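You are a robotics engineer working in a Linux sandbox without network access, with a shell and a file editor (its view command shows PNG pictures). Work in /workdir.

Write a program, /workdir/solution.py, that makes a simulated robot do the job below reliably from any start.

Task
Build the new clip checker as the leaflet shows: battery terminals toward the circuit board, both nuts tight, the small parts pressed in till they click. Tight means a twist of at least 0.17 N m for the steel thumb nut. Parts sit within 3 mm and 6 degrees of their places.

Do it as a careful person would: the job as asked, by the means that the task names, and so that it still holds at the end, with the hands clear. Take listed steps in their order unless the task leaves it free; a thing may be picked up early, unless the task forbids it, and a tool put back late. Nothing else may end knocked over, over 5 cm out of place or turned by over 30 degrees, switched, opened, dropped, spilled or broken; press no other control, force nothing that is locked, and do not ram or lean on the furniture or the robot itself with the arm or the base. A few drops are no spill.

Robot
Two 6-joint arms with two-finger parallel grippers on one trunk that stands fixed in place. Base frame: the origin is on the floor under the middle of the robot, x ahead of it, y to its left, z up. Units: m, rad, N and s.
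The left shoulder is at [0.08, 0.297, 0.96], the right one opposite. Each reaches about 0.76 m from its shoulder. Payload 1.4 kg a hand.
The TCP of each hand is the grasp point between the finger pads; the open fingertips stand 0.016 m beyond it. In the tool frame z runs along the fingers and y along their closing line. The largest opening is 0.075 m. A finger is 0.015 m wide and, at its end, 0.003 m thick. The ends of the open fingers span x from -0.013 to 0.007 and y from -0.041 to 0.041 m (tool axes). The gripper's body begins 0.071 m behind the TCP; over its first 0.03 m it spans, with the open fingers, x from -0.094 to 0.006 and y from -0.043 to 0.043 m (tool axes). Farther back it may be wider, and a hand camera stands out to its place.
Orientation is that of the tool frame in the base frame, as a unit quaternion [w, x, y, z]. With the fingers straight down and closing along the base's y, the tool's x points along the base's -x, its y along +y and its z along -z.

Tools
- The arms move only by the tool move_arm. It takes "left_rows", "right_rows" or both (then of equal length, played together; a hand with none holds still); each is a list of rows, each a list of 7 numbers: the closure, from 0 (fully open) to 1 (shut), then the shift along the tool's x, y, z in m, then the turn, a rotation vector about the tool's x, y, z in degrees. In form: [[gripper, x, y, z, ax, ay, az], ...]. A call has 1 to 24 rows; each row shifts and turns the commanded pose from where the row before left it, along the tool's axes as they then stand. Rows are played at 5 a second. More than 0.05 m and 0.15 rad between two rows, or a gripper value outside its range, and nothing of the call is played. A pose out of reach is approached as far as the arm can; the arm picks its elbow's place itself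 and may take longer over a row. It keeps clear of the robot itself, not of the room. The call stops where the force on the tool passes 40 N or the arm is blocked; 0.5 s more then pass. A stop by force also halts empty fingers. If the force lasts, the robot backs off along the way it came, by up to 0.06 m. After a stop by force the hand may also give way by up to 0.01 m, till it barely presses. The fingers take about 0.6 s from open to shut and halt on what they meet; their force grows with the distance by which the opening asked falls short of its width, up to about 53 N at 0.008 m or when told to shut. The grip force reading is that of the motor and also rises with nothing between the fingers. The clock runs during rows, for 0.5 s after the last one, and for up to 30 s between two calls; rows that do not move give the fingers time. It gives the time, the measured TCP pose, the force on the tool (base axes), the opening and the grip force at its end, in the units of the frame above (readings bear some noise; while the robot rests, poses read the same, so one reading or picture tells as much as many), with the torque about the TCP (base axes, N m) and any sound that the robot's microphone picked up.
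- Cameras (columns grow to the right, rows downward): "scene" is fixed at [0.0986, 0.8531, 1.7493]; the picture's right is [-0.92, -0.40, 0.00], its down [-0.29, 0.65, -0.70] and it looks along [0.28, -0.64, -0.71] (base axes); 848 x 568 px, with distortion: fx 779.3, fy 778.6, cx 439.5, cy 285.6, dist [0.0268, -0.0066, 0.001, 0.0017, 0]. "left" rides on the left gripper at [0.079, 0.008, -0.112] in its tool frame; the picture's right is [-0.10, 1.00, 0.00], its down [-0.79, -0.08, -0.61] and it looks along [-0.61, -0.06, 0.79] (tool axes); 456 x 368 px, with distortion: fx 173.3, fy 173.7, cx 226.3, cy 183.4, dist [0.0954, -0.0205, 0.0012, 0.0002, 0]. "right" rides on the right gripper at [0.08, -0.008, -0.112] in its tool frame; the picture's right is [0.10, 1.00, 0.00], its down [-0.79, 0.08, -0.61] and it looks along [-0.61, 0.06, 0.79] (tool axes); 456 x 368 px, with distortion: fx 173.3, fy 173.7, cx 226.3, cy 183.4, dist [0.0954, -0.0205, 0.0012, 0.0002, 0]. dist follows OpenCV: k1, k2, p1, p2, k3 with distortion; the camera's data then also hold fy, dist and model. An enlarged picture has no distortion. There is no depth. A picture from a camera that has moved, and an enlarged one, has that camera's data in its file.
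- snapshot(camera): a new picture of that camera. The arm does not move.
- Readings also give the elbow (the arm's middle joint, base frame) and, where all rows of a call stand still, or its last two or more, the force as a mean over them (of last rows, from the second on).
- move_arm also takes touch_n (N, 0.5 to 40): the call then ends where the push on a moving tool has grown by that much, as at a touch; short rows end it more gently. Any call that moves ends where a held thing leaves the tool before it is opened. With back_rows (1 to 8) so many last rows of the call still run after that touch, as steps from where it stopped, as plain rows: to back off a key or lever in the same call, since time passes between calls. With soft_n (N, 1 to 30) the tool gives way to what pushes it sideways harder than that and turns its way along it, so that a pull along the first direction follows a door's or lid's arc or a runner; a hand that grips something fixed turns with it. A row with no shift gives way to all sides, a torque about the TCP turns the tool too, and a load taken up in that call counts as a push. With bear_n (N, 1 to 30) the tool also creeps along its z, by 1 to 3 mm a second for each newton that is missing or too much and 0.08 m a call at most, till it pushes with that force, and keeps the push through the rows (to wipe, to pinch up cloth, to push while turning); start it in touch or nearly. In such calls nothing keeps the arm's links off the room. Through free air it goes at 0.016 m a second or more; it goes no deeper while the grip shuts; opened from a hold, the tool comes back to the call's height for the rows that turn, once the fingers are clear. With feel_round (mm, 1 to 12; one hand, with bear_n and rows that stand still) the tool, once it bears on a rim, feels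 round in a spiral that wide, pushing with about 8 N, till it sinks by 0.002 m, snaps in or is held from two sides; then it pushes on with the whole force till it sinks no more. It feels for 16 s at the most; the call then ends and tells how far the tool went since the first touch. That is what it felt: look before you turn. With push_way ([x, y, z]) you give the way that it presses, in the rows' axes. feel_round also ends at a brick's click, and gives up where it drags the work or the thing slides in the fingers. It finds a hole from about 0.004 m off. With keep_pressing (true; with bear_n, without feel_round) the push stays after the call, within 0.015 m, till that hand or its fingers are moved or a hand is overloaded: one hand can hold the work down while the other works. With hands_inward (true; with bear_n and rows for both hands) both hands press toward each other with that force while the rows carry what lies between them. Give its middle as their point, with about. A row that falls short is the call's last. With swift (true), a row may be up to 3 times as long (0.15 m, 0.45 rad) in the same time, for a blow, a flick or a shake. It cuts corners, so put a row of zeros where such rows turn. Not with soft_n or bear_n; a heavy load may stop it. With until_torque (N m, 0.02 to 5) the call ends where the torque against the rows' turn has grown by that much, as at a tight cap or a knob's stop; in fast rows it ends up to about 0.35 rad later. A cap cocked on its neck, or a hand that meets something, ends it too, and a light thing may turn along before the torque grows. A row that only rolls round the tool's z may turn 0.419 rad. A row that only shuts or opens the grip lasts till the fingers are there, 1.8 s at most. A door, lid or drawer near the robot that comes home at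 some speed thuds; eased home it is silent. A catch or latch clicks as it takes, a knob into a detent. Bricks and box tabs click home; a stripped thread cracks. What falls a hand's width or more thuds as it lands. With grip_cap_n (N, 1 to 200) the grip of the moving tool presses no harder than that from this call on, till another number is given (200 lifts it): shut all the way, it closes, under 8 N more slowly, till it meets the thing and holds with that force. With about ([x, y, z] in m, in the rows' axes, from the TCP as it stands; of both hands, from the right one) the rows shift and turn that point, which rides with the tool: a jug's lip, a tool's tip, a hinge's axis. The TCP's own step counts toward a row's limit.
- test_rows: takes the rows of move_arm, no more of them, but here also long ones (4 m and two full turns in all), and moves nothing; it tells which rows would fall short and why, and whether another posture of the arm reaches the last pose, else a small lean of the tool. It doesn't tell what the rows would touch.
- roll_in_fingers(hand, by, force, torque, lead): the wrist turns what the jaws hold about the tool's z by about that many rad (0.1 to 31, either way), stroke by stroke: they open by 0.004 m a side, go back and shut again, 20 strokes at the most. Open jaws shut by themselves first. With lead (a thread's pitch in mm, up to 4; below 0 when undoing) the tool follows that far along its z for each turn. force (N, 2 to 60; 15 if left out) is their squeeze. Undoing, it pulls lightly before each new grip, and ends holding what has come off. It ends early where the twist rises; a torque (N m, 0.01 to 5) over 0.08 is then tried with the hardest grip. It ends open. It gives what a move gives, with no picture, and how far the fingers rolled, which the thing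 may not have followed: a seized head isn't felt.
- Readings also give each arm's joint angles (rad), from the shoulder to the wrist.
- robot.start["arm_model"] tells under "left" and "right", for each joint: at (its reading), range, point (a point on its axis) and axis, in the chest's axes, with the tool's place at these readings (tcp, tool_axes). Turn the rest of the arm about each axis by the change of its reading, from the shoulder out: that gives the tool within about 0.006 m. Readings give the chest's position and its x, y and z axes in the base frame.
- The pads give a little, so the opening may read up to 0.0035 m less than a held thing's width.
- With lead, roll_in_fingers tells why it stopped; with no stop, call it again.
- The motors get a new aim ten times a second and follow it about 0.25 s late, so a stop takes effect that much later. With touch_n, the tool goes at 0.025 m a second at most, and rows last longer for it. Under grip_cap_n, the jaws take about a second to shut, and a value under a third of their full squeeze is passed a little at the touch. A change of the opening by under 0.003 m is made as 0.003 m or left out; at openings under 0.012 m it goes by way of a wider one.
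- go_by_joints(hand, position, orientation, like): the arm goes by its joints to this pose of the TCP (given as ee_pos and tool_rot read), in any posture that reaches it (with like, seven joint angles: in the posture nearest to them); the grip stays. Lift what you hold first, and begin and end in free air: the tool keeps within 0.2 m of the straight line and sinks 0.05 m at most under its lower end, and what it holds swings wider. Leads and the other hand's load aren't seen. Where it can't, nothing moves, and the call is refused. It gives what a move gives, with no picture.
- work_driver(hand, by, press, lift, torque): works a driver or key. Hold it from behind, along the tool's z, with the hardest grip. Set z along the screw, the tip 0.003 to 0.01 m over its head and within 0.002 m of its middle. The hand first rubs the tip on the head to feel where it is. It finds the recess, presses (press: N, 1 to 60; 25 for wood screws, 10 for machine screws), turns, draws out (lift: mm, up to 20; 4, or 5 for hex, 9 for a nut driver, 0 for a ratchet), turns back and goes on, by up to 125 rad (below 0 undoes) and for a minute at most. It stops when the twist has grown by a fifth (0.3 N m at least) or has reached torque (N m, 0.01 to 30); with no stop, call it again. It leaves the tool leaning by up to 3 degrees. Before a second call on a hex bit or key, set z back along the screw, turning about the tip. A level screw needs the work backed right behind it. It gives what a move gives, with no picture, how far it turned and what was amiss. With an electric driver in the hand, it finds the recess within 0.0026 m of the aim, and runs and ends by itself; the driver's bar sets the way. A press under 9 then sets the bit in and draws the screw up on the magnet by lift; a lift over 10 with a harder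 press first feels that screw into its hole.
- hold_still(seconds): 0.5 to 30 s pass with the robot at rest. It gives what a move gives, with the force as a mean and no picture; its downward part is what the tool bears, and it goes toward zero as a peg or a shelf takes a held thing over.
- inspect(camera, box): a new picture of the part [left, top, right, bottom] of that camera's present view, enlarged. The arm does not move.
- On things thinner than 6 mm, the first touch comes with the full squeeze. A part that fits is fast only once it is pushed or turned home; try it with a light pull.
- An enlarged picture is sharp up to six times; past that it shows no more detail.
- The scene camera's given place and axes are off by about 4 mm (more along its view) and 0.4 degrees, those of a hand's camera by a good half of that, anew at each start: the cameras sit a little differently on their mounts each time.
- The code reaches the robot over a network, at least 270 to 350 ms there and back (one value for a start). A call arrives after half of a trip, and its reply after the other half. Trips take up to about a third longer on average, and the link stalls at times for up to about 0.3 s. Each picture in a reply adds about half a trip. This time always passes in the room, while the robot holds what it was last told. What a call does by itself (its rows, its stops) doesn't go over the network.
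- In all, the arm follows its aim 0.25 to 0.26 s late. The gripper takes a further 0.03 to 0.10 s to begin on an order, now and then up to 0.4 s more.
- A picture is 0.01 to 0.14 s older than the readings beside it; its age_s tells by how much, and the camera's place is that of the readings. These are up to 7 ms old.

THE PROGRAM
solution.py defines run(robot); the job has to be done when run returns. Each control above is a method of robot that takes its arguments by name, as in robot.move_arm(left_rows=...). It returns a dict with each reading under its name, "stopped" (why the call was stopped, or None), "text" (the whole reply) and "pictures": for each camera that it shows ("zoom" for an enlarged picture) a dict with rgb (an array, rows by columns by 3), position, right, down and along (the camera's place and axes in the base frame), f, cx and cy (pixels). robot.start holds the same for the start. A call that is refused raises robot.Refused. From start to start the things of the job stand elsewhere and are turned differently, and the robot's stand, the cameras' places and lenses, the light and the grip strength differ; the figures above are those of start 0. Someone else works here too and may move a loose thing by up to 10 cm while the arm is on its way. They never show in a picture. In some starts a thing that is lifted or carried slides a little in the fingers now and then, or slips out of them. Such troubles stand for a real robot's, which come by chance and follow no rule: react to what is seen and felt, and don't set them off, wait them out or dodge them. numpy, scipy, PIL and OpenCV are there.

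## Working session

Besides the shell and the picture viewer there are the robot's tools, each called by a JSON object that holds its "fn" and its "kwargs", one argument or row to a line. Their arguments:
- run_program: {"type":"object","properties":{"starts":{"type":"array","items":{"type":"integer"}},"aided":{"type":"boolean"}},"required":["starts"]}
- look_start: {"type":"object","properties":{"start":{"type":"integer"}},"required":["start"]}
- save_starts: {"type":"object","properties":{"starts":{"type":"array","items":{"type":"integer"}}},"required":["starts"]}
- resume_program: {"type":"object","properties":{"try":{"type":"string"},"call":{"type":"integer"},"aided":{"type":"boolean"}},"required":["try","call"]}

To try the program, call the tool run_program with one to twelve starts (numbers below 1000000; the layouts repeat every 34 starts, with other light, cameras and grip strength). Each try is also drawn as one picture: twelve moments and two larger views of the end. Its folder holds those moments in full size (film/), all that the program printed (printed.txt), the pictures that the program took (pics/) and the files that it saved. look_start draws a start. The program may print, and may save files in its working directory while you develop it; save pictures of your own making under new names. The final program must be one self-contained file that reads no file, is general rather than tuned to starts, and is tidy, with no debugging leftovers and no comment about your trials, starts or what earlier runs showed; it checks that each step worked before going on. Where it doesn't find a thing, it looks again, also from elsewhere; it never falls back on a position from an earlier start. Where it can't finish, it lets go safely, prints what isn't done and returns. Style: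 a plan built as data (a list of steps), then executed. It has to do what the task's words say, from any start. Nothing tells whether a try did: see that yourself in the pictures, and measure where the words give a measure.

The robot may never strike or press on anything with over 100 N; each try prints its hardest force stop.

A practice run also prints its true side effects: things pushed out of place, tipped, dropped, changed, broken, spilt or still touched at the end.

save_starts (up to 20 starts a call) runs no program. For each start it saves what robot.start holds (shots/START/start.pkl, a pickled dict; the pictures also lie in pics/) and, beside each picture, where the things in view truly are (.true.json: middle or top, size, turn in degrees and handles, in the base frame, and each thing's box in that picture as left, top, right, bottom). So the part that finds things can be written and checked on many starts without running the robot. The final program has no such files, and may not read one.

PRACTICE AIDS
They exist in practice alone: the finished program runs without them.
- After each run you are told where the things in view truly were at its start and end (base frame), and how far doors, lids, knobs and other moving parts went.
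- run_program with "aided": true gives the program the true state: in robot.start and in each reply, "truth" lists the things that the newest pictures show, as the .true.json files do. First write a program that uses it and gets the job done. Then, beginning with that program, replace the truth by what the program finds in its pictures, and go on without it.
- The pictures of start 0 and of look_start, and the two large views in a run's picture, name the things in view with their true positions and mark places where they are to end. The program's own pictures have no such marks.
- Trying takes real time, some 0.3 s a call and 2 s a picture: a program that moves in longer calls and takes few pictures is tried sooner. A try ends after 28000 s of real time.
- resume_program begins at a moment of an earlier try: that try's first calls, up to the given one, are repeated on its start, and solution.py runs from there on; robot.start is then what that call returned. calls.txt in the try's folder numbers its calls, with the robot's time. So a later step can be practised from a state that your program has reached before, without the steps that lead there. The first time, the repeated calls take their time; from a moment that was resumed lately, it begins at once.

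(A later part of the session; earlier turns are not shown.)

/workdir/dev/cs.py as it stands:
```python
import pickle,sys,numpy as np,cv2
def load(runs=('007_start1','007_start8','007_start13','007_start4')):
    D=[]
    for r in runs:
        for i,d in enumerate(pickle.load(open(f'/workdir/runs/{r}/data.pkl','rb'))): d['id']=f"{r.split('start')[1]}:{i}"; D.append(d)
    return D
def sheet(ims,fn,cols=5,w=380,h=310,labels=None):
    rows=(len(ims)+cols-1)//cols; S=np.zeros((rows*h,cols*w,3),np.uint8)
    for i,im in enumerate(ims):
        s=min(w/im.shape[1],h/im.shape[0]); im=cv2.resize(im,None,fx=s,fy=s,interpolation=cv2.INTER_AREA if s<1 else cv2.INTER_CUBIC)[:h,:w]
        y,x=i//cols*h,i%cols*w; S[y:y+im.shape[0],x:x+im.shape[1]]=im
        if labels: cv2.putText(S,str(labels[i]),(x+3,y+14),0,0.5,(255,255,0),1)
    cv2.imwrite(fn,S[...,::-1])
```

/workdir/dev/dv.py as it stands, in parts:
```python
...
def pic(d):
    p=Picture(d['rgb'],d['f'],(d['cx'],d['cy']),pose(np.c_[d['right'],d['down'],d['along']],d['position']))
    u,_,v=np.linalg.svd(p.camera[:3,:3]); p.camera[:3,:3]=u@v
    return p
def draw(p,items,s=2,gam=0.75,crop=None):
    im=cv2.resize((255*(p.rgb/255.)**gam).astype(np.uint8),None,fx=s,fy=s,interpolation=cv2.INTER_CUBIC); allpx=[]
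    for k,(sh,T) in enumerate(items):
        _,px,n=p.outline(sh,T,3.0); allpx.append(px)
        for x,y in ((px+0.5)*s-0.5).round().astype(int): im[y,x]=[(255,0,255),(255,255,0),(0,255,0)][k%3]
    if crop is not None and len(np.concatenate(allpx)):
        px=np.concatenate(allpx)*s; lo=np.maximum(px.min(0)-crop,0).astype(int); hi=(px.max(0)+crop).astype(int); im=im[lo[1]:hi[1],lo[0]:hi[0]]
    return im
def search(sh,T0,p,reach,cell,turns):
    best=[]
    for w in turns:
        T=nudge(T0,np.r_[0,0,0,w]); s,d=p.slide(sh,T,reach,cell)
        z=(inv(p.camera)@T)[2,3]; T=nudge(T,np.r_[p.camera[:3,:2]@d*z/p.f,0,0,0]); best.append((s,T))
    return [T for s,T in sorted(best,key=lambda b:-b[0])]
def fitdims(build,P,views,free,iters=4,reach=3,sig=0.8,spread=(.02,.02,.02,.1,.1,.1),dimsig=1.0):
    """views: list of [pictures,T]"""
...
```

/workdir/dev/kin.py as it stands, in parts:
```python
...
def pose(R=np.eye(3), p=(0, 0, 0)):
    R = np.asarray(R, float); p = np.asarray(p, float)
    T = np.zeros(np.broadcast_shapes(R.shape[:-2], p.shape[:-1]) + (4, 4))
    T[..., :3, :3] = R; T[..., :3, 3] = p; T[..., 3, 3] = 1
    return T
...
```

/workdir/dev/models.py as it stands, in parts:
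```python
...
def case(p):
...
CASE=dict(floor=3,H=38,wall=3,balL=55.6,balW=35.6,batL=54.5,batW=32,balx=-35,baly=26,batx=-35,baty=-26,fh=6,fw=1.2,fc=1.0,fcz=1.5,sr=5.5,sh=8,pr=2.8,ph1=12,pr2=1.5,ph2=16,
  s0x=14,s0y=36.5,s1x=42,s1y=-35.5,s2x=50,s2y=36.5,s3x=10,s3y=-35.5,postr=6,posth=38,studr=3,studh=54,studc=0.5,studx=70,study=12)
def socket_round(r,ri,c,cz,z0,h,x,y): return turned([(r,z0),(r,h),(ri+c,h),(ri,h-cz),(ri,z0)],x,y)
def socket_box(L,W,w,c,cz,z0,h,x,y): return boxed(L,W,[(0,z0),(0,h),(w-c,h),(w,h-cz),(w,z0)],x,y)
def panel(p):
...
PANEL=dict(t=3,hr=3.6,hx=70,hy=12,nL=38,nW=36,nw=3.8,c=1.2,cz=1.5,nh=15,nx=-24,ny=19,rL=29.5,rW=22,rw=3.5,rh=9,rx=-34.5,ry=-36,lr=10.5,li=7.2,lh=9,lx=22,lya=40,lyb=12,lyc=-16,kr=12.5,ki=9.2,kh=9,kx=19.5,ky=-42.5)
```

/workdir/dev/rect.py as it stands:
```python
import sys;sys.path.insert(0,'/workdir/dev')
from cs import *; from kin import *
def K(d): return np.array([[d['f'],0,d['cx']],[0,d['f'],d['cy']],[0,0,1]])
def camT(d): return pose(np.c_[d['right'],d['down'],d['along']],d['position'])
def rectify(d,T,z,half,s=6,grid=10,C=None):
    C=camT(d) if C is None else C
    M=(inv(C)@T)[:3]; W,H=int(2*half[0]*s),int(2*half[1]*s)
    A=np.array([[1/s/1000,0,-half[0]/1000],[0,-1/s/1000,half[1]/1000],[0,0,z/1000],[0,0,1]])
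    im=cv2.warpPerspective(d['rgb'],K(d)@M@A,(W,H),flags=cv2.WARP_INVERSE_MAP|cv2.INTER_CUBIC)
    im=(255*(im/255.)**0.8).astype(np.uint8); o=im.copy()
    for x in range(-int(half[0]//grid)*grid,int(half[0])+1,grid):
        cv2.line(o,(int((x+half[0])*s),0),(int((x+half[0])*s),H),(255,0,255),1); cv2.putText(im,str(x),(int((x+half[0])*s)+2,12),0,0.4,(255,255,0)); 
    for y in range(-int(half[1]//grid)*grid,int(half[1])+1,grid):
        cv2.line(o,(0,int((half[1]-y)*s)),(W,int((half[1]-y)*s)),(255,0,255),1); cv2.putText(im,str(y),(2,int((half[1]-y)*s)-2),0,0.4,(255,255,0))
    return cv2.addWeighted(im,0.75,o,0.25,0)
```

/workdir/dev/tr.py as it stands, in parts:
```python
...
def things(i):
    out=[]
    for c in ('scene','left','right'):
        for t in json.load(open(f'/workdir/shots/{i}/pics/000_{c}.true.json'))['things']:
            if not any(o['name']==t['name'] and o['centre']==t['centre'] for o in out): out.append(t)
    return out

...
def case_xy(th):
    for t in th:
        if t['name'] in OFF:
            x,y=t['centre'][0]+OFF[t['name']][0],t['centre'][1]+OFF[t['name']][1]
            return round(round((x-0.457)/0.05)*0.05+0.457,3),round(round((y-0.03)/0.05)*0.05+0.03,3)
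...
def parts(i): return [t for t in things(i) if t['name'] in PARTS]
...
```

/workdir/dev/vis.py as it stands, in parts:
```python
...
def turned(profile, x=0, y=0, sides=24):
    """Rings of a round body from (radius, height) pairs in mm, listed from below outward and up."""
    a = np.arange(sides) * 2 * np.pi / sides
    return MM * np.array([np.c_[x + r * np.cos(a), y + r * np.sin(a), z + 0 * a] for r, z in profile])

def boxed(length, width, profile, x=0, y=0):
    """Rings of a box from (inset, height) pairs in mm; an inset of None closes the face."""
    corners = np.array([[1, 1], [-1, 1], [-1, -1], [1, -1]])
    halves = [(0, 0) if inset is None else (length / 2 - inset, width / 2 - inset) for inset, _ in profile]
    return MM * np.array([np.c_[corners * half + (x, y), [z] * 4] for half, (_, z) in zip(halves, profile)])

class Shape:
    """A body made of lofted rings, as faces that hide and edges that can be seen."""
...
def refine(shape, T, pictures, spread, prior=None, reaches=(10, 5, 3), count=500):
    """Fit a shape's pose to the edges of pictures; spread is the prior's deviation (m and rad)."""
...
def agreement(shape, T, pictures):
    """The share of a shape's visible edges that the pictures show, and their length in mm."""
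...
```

```bash
cd /workdir
cd dev; cat > t2.py <<'E'
from dv import *; from models import *; import time
D=load(('008_start9','008_start4','008_start1')); sh=case(CASE); views=[]; SP=(.02,.02,.02,.1,.1,.1)
def first(sh,T0,p):
    turns=[np.radians([a,b,c]) for a in (-3,0,3) for b in (-3,0,3) for c in (-3,0,3)]; c=[]
    for T in search(sh,T0,p,70,3,turns)[:3]:
        T,_=refine(sh,T,[p],SP); c.append((agreement(sh,T,[p])[0],T))
    return max(c,key=lambda x:x[0])
if __name__=='__main__':
  for d in D:
    st=int(d['id'].split(':')[0]); T0=pose(rot(2,-np.pi/2),[*tr.case_xy(tr.things(st)),0.75])
    if d['tag']=='case_wide': p=pic(d); a,T=first(sh,T0,p); views.append([[p],T]); print(round(a,2),end=' ')
    if d['tag']=='case_tile': views[-1][0].append(pic(d))
  views+=[v[:2] for v in pickle.load(open('/tmp/case_views.pkl','rb')) if v[2] in ('1:14','8:14','4:14')]
  P=CASE
  for r in (5,3): P=fitdims(case,P,views,list(CASE),reach=r)
  pickle.dump(P,open('/tmp/case.pkl','wb')); sh=case(P)
  sheet([draw(p,[(sh,v[1])],2) for v in views[:1] for p in v[0][1:]],'/workdir/dev/v.png',2,912,746)
E
time python3 t2.py
```

```text
0.46 0.5 0.41 0.42 0.49 0.47 0.47 0.45 floor=3.00, H=36.79, wall=2.96, balL=55.15, balW=35.86, batL=54.16, batW=31.72, balx=-34.65, baly=26.09, batx=-34.67, baty=-26.26, fh=5.93, fw=1.17, fc=0.89, fcz=1.70, sr=5.53, sh=8.99, pr=3.01, ph1=13.31(?0.2), pr2=1.63, ph2=17.24, s0x=14.78, s0y=36.13, s1x=42.91, s1y=-35.93, s2x=50.95, s2y=35.95, s3x=10.98, s3y=-36.01, postr=6.07, posth=37.03, studr=2.98, studh=52.90, studc=1.03, studx=70.00, study=12.01
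floor=3.05, H=36.83, wall=2.96, balL=54.90, balW=35.99, batL=54.13, batW=31.76, balx=-34.41, baly=26.22, batx=-34.73, baty=-26.25, fh=5.91, fw=1.22, fc=0.43, fcz=1.71, sr=5.54, sh=9.00, pr=2.98, ph1=14.85(?0.1), pr2=1.61, ph2=18.03, s0x=14.99, s0y=35.96, s1x=42.94, s1y=-35.98, s2x=50.97, s2y=35.97, s3x=10.95, s3y=-35.99, postr=6.07, posth=37.05, studr=2.99, studh=52.92, studc=1.03, studx=70.00, study=12.04
real	0m17.511s
user	0m31.073s
sys	0m0.663s
```

View /workdir/dev/v.png

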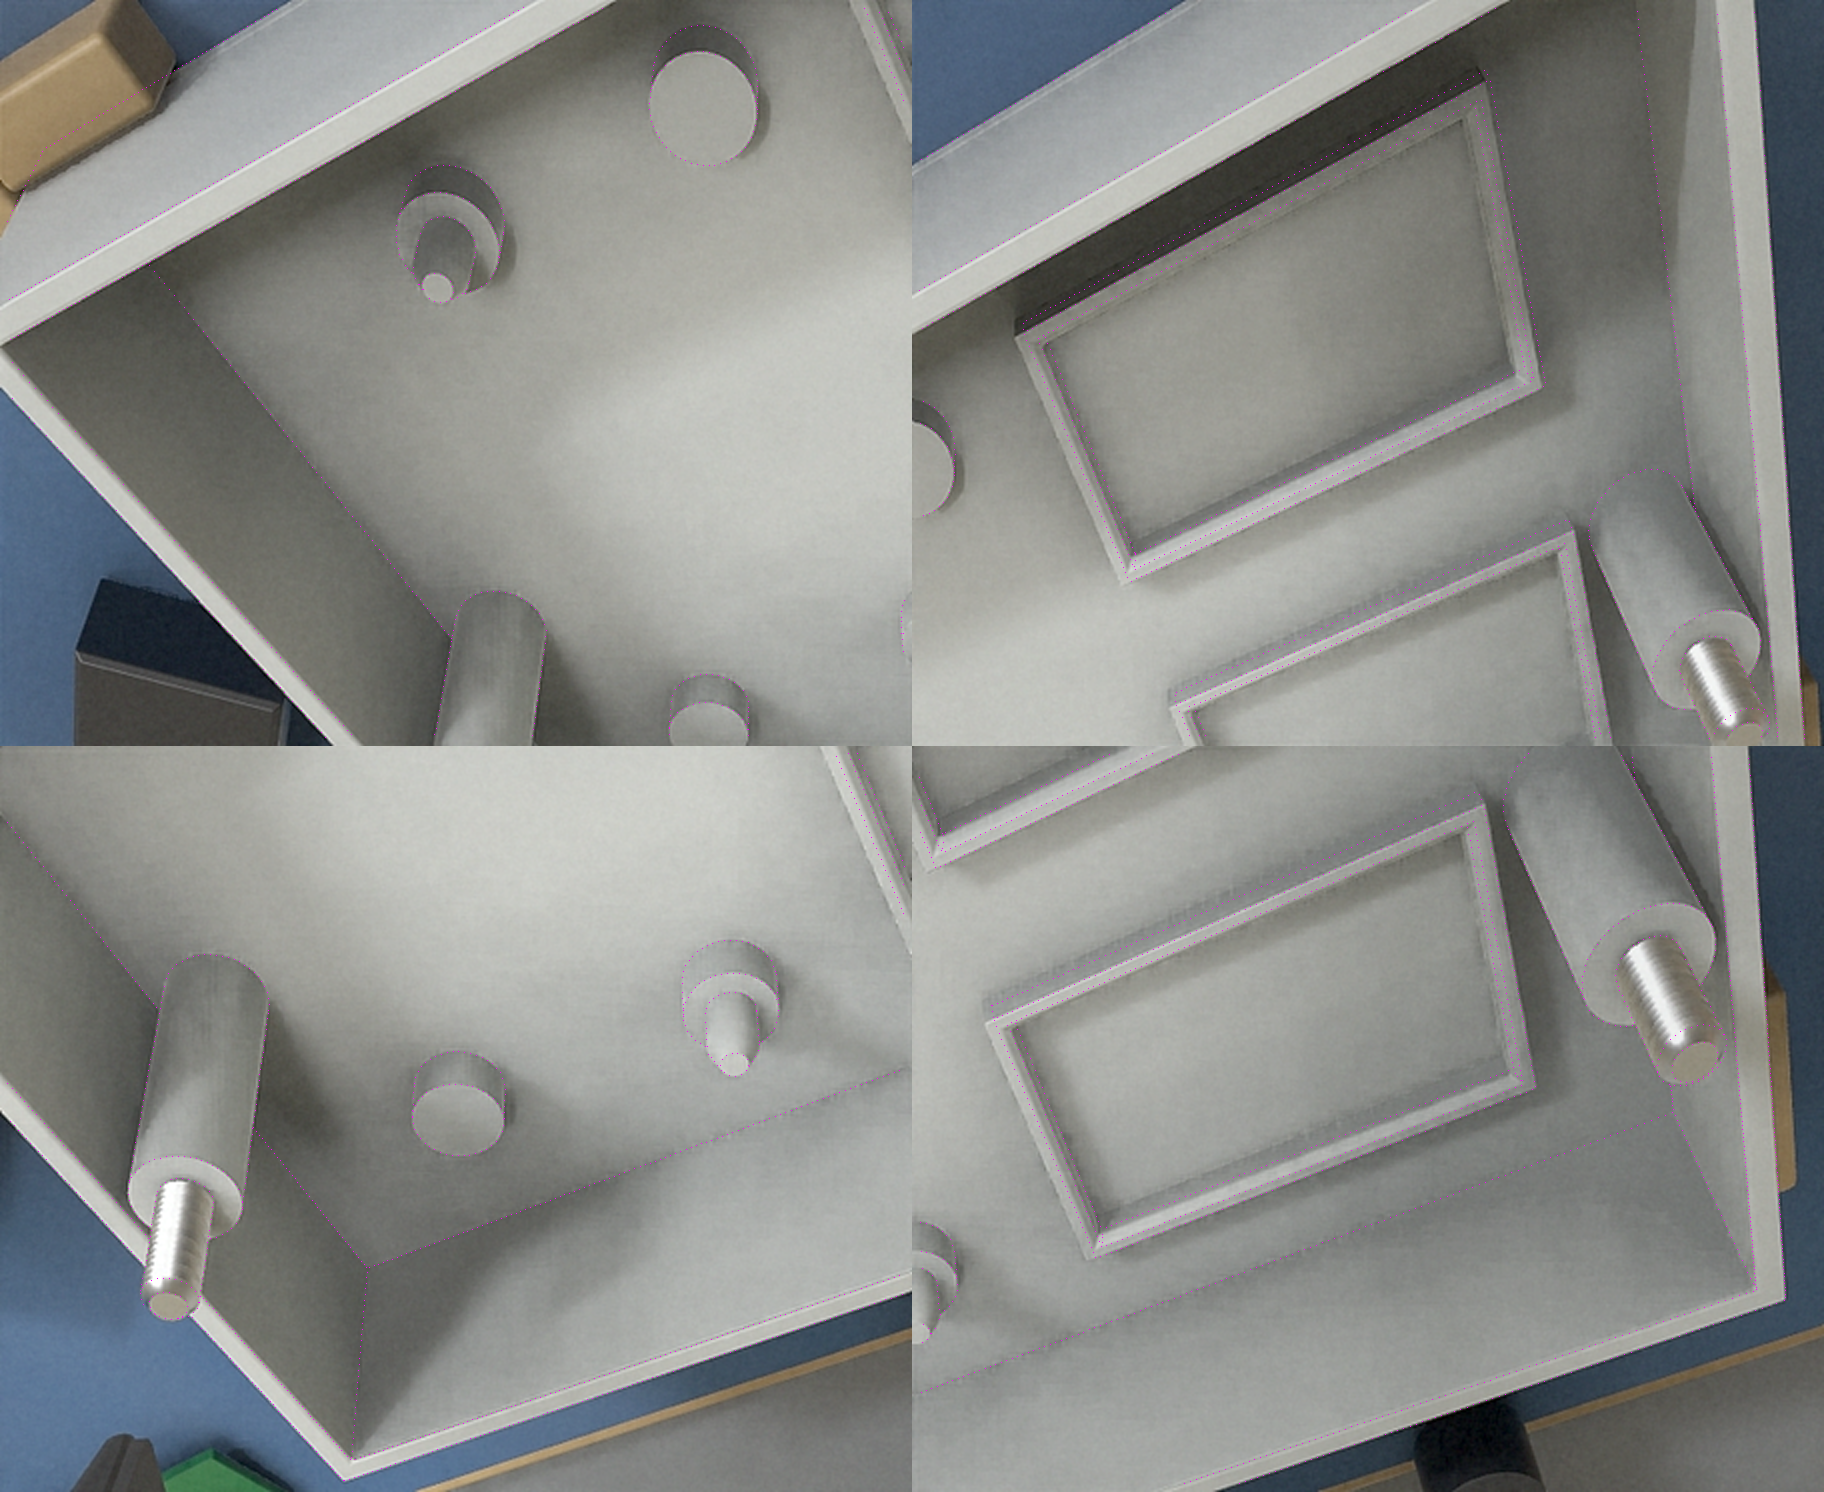

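```bash
cd /workdir/dev; cat >> models.py <<'E'
CASE.update(floor=3,H=37,wall=3,fh=6,sr=5.5,sh=9,pr=3,ph1=15,pr2=1.6,ph2=18,s0x=15,s0y=36,s1x=43,s1y=-36,s2x=51,s2y=36,s3x=11,s3y=-36,postr=6,posth=37,studh=53,studc=1,balL=56,balW=36,balx=-35,baly=26,batL=54.5,batW=32,batx=-35,baty=-26,fw=0.8,fc=1.5,fcz=1.5)
def board(p):
    g=p.get; t=g('t')
    L=[boxed(g('L'),g('W'),[(0,0),(0,t),(None,t)])]
    for i in (0,1): L.append(turned([(g('hr'),t),(g('hr'),0)],g(f'h{i}x'),g(f'h{i}y')))
    L.append(boxed(g('yL'),g('yW'),[(0,t),(0,g('yh')-g('yc')),(g('yc'),g('yh')),(None,g('yh'))],g('yx'),g('yy')))
    L.append(socket_box(g('rL'),g('rW'),g('rw'),g('c'),g('cz'),t,g('rh'),g('rx'),g('ry')))
    L.append(socket_round(g('br'),g('bi'),g('c'),g('cz'),t,g('bh'),g('bx'),g('by')))
    return Shape(*L)
BOARD=dict(t=1.6,L=56,W=88,hr=3.6,h0x=-14,h0y=36,h1x=14,h1y=-36,yL=16,yW=22,yh=18.6,yc=0.5,yx=-12,yy=0,rL=22,rW=26,rw=3,c=1.2,cz=1.5,rh=7,rx=13,ry=20,br=11.5,bi=8.2,bh=7,bx=13,by=-14)
E
cat > t3.py <<'E'
from t2 import *
from rect import rectify
def collect(name,sh,T0f):
    views=[]
    for d in D:
        st=int(d['id'].split(':')[0])
        if d['tag']==name+'_wide':
            p=pic(d); a,T=first(sh,T0f(st),p); views.append([[p],T,a,d]); print(round(a,2),end=' ')
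        if d['tag']==name+'_tile': views[-1][0].append(pic(d)); views[-1].append(d)
    return views
def truthT(st,name,h):
    t=[t for t in tr.parts(st) if t['name']==name][0]; return pose(rot(2,np.radians(t['yaw'])),np.array(t['centre'])-[0,0,h])
if __name__=='__main__':
  V=collect('case',case(CASE),lambda st:pose(rot(2,-np.pi/2),[*tr.case_xy(tr.things(st)),0.75]))
  P=fitdims(case,CASE,V,'balL balW balx baly batL batW batx baty fw fc fcz fh'.split(),iters=6)
  V=collect('panel',panel(PANEL),lambda st:truthT(st,'checker panel',0.0075)); V=[v for v in V if v[2]>0.25]
  P=PANEL
  for r in (8,5,3): P=fitdims(panel,P,V,list(PANEL),reach=r,iters=5)
  sh=panel(P); ims=[draw(p,[(sh,v[1])],2) for v in V[2:3] for p in v[0][1:]]
  pickle.dump(P,open('/tmp/panel.pkl','wb'))
  V=collect('board',board(BOARD),lambda st:truthT(st,'circuit board',0.0095))
  v=[v for v in V if v[3]['id'].startswith('4')][0]
  ims=ims[:2]+[rectify(v[4],v[1],1.6,(35,50),s=7.4,C=v[0][1].camera),draw(v[0][1],[(board(BOARD),v[1])],2)]
  sheet(ims,'/workdir/dev/v.png',2,730,600)
E
time python3 t3.py
```

```text
0.51 0.54 0.4 0.43 0.52 0.51 0.51 0.47 balL=55.43, balW=35.81, balx=-35.14, baly=26.07, batL=53.98, batW=31.67, batx=-35.08, baty=-26.13, fw=0.71, fc=1.25, fcz=1.44, fh=5.87
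0.54 0.55 0.49 0.55 0.45 0.39 t=2.97, hr=3.54, hx=70.00, hy=12.01, nL=37.78, nW=35.71, nw=3.42, c=0.87, cz=1.09, nh=13.89, nx=-25.07, ny=18.11, rL=28.74, rW=21.64, rw=2.85, rh=7.89, rx=-35.02, ry=-36.97, lr=10.39, li=7.47, lh=8.05, lx=21.92, lya=40.06, lyb=12.08, lyc=-15.95, kr=12.47, ki=9.47, kh=8.04, kx=18.93, ky=-42.97
t=2.96, hr=3.55, hx=70.01, hy=12.00, nL=37.78, nW=35.71, nw=3.42, c=0.88, cz=1.08, nh=13.88, nx=-25.07, ny=18.11, rL=28.74, rW=21.64, rw=2.85, rh=7.88, rx=-35.02, ry=-36.97, lr=10.39, li=7.47, lh=8.03, lx=21.92, lya=40.06, lyb=12.08, lyc=-15.95, kr=12.47, ki=9.46, kh=8.03, kx=18.92, ky=-42.97
t=2.97, hr=3.54, hx=70.01, hy=12.01, nL=37.78, nW=35.71, nw=3.42, c=0.89, cz=1.08, nh=13.88, nx=-25.07, ny=18.11, rL=28.75, rW=21.64, rw=2.87, rh=7.89, rx=-35.02, ry=-36.96, lr=10.39, li=7.47, lh=8.03, lx=21.92, lya=40.06, lyb=12.08, lyc=-15.95, kr=12.47, ki=9.46, kh=8.03, kx=18.92, ky=-42.97
0.46 0.47 0.45 0.46 0.49 0.45 0.47 0.45 0.49 0.52 0.56 0.48 0.37 0.37 0.41 0.37 
real	0m29.498s
user	0m52.222s
sys	0m1.556s
```

View /workdir/dev/v.png

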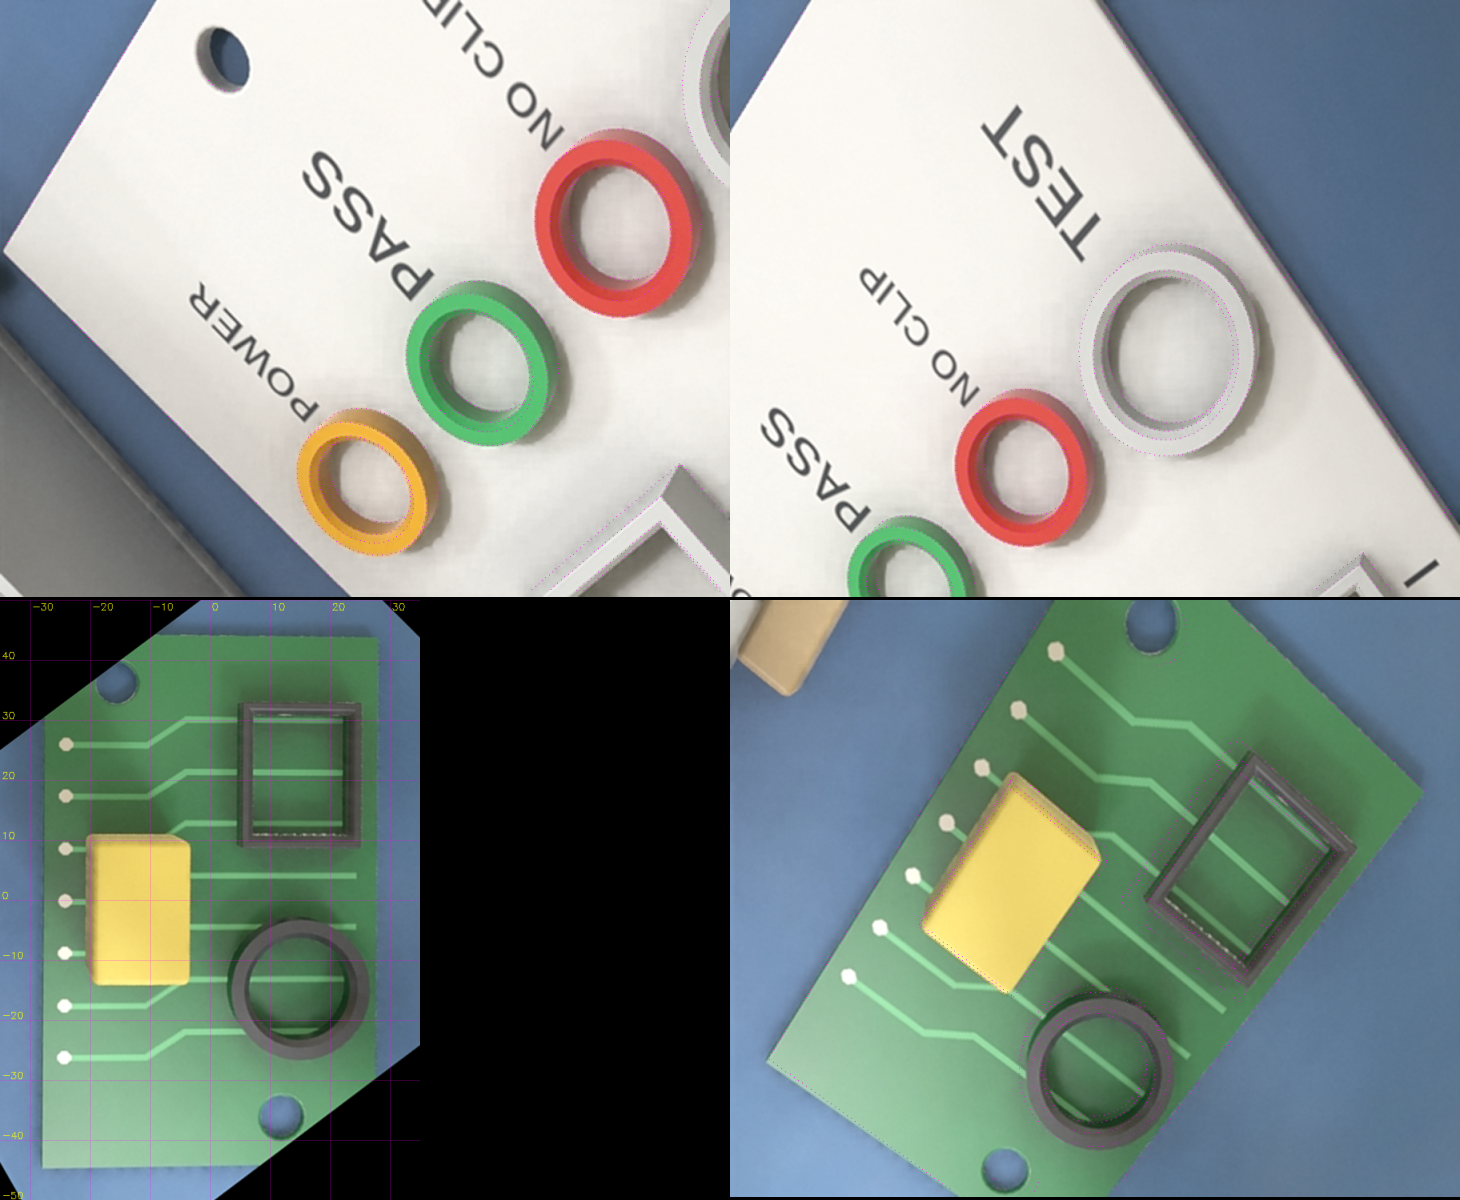

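```bash
cd /workdir && ls -la . dev runs && wc -l dev/*.py
```

```text
.:
total 36
drwxr-xr-x  7 agent agent 4096 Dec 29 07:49 .
drwxr-xr-x 22 root  root  4096 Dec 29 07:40 ..
drwxr-xr-x  3 agent agent 4096 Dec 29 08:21 dev
drwxr-xr-x  2 agent agent 4096 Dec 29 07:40 pics
drwxr-xr-x 18 agent agent 4096 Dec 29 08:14 runs
drwxr-xr-x 22 agent agent 4096 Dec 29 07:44 shots
-rw-r--r--  1 agent agent 3206 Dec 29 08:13 solution.py
drwxr-xr-x  3 agent agent 4096 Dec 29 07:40 start0

dev:
total 26228
drwxr-xr-x 3 agent agent    4096 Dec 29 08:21 .
drwxr-xr-x 7 agent agent    4096 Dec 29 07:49 ..
drwxr-xr-x 2 agent agent    4096 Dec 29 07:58 __pycache__
-rw-r--r-- 1 agent agent     759 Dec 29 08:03 cs.py
-rw-r--r-- 1 agent agent    2969 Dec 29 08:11 dv.py
-rw-r--r-- 1 agent agent    2514 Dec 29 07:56 exp.py
-rw-r--r-- 1 agent agent    3215 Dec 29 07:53 kin.py
-rw-r--r-- 1 agent agent 2778602 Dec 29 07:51 leaflet.png
-rw-r--r-- 1 agent agent    1818 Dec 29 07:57 mock.py
-rw-r--r-- 1 agent agent    2995 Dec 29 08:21 models.py
-rw-r--r-- 1 agent agent     724 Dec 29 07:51 mosaic.py
-rw-r--r-- 1 agent agent 2004440 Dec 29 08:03 p_a.png
-rw-r--r-- 1 agent agent 1948318 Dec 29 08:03 p_b.png
-rw-r--r-- 1 agent agent 1954054 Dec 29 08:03 p_c.png
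-rw-r--r-- 1 agent agent 3293234 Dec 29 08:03 p_d.png
-rw-r--r-- 1 agent agent    1093 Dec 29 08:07 rect.py
-rw-r--r-- 1 agent agent     571 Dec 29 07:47 sheet.py
-rw-r--r-- 1 agent agent 2580934 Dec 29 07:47 sheet0.png
-rw-r--r-- 1 agent agent 2558425 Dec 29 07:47 sheet1.png
-rw-r--r-- 1 agent agent 2700838 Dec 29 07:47 sheet2.png
-rw-r--r-- 1 agent agent 2717386 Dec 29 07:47 sheet3.png
-rw-r--r-- 1 agent agent 2577169 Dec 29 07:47 sheet4.png
-rw-r--r-- 1 agent agent     854 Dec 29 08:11 t1.py
-rw-r--r-- 1 agent agent    1049 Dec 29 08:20 t2.py
-rw-r--r-- 1 agent agent    1330 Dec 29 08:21 t3.py
-rw-r--r-- 1 agent agent    1046 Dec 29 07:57 tr.py
-rw-r--r-- 1 agent agent 1635564 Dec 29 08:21 v.png
-rw-r--r-- 1 agent agent   11787 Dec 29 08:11 vis.py

runs:
total 72
drwxr-xr-x 18 agent agent 4096 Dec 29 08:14 .
drwxr-xr-x  7 agent agent 4096 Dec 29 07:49 ..
drwxr-xr-x  3 agent agent 4096 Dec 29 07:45 002_start1
drwxr-xr-x  4 agent agent 4096 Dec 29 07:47 003_start1
drwxr-xr-x  4 agent agent 4096 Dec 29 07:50 004_start1
drwxr-xr-x  4 agent agent 4096 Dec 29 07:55 005_start1
drwxr-xr-x  4 agent agent 4096 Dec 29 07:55 005_start3
drwxr-xr-x  4 agent agent 4096 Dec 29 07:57 006_start1
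drwxr-xr-x  4 agent agent 4096 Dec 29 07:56 006_start13
drwxr-xr-x  4 agent agent 4096 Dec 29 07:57 006_start4
drwxr-xr-x  4 agent agent 4096 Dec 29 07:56 006_start8
drwxr-xr-x  4 agent agent 4096 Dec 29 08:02 007_start1
drwxr-xr-x  4 agent agent 4096 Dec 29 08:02 007_start13
drwxr-xr-x  4 agent agent 4096 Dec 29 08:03 007_start4
drwxr-xr-x  4 agent agent 4096 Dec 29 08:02 007_start8
drwxr-xr-x  4 agent agent 4096 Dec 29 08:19 008_start1
drwxr-xr-x  4 agent agent 4096 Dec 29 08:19 008_start4
drwxr-xr-x  4 agent agent 4096 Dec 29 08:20 008_start9
   13 dev/cs.py
   48 dev/dv.py
   46 dev/exp.py
   63 dev/kin.py
   29 dev/mock.py
   38 dev/models.py
   15 dev/mosaic.py
   15 dev/rect.py
   12 dev/sheet.py
   15 dev/t1.py
   17 dev/t2.py
   24 dev/t3.py
   19 dev/tr.py
  218 dev/vis.py
  572 total
```

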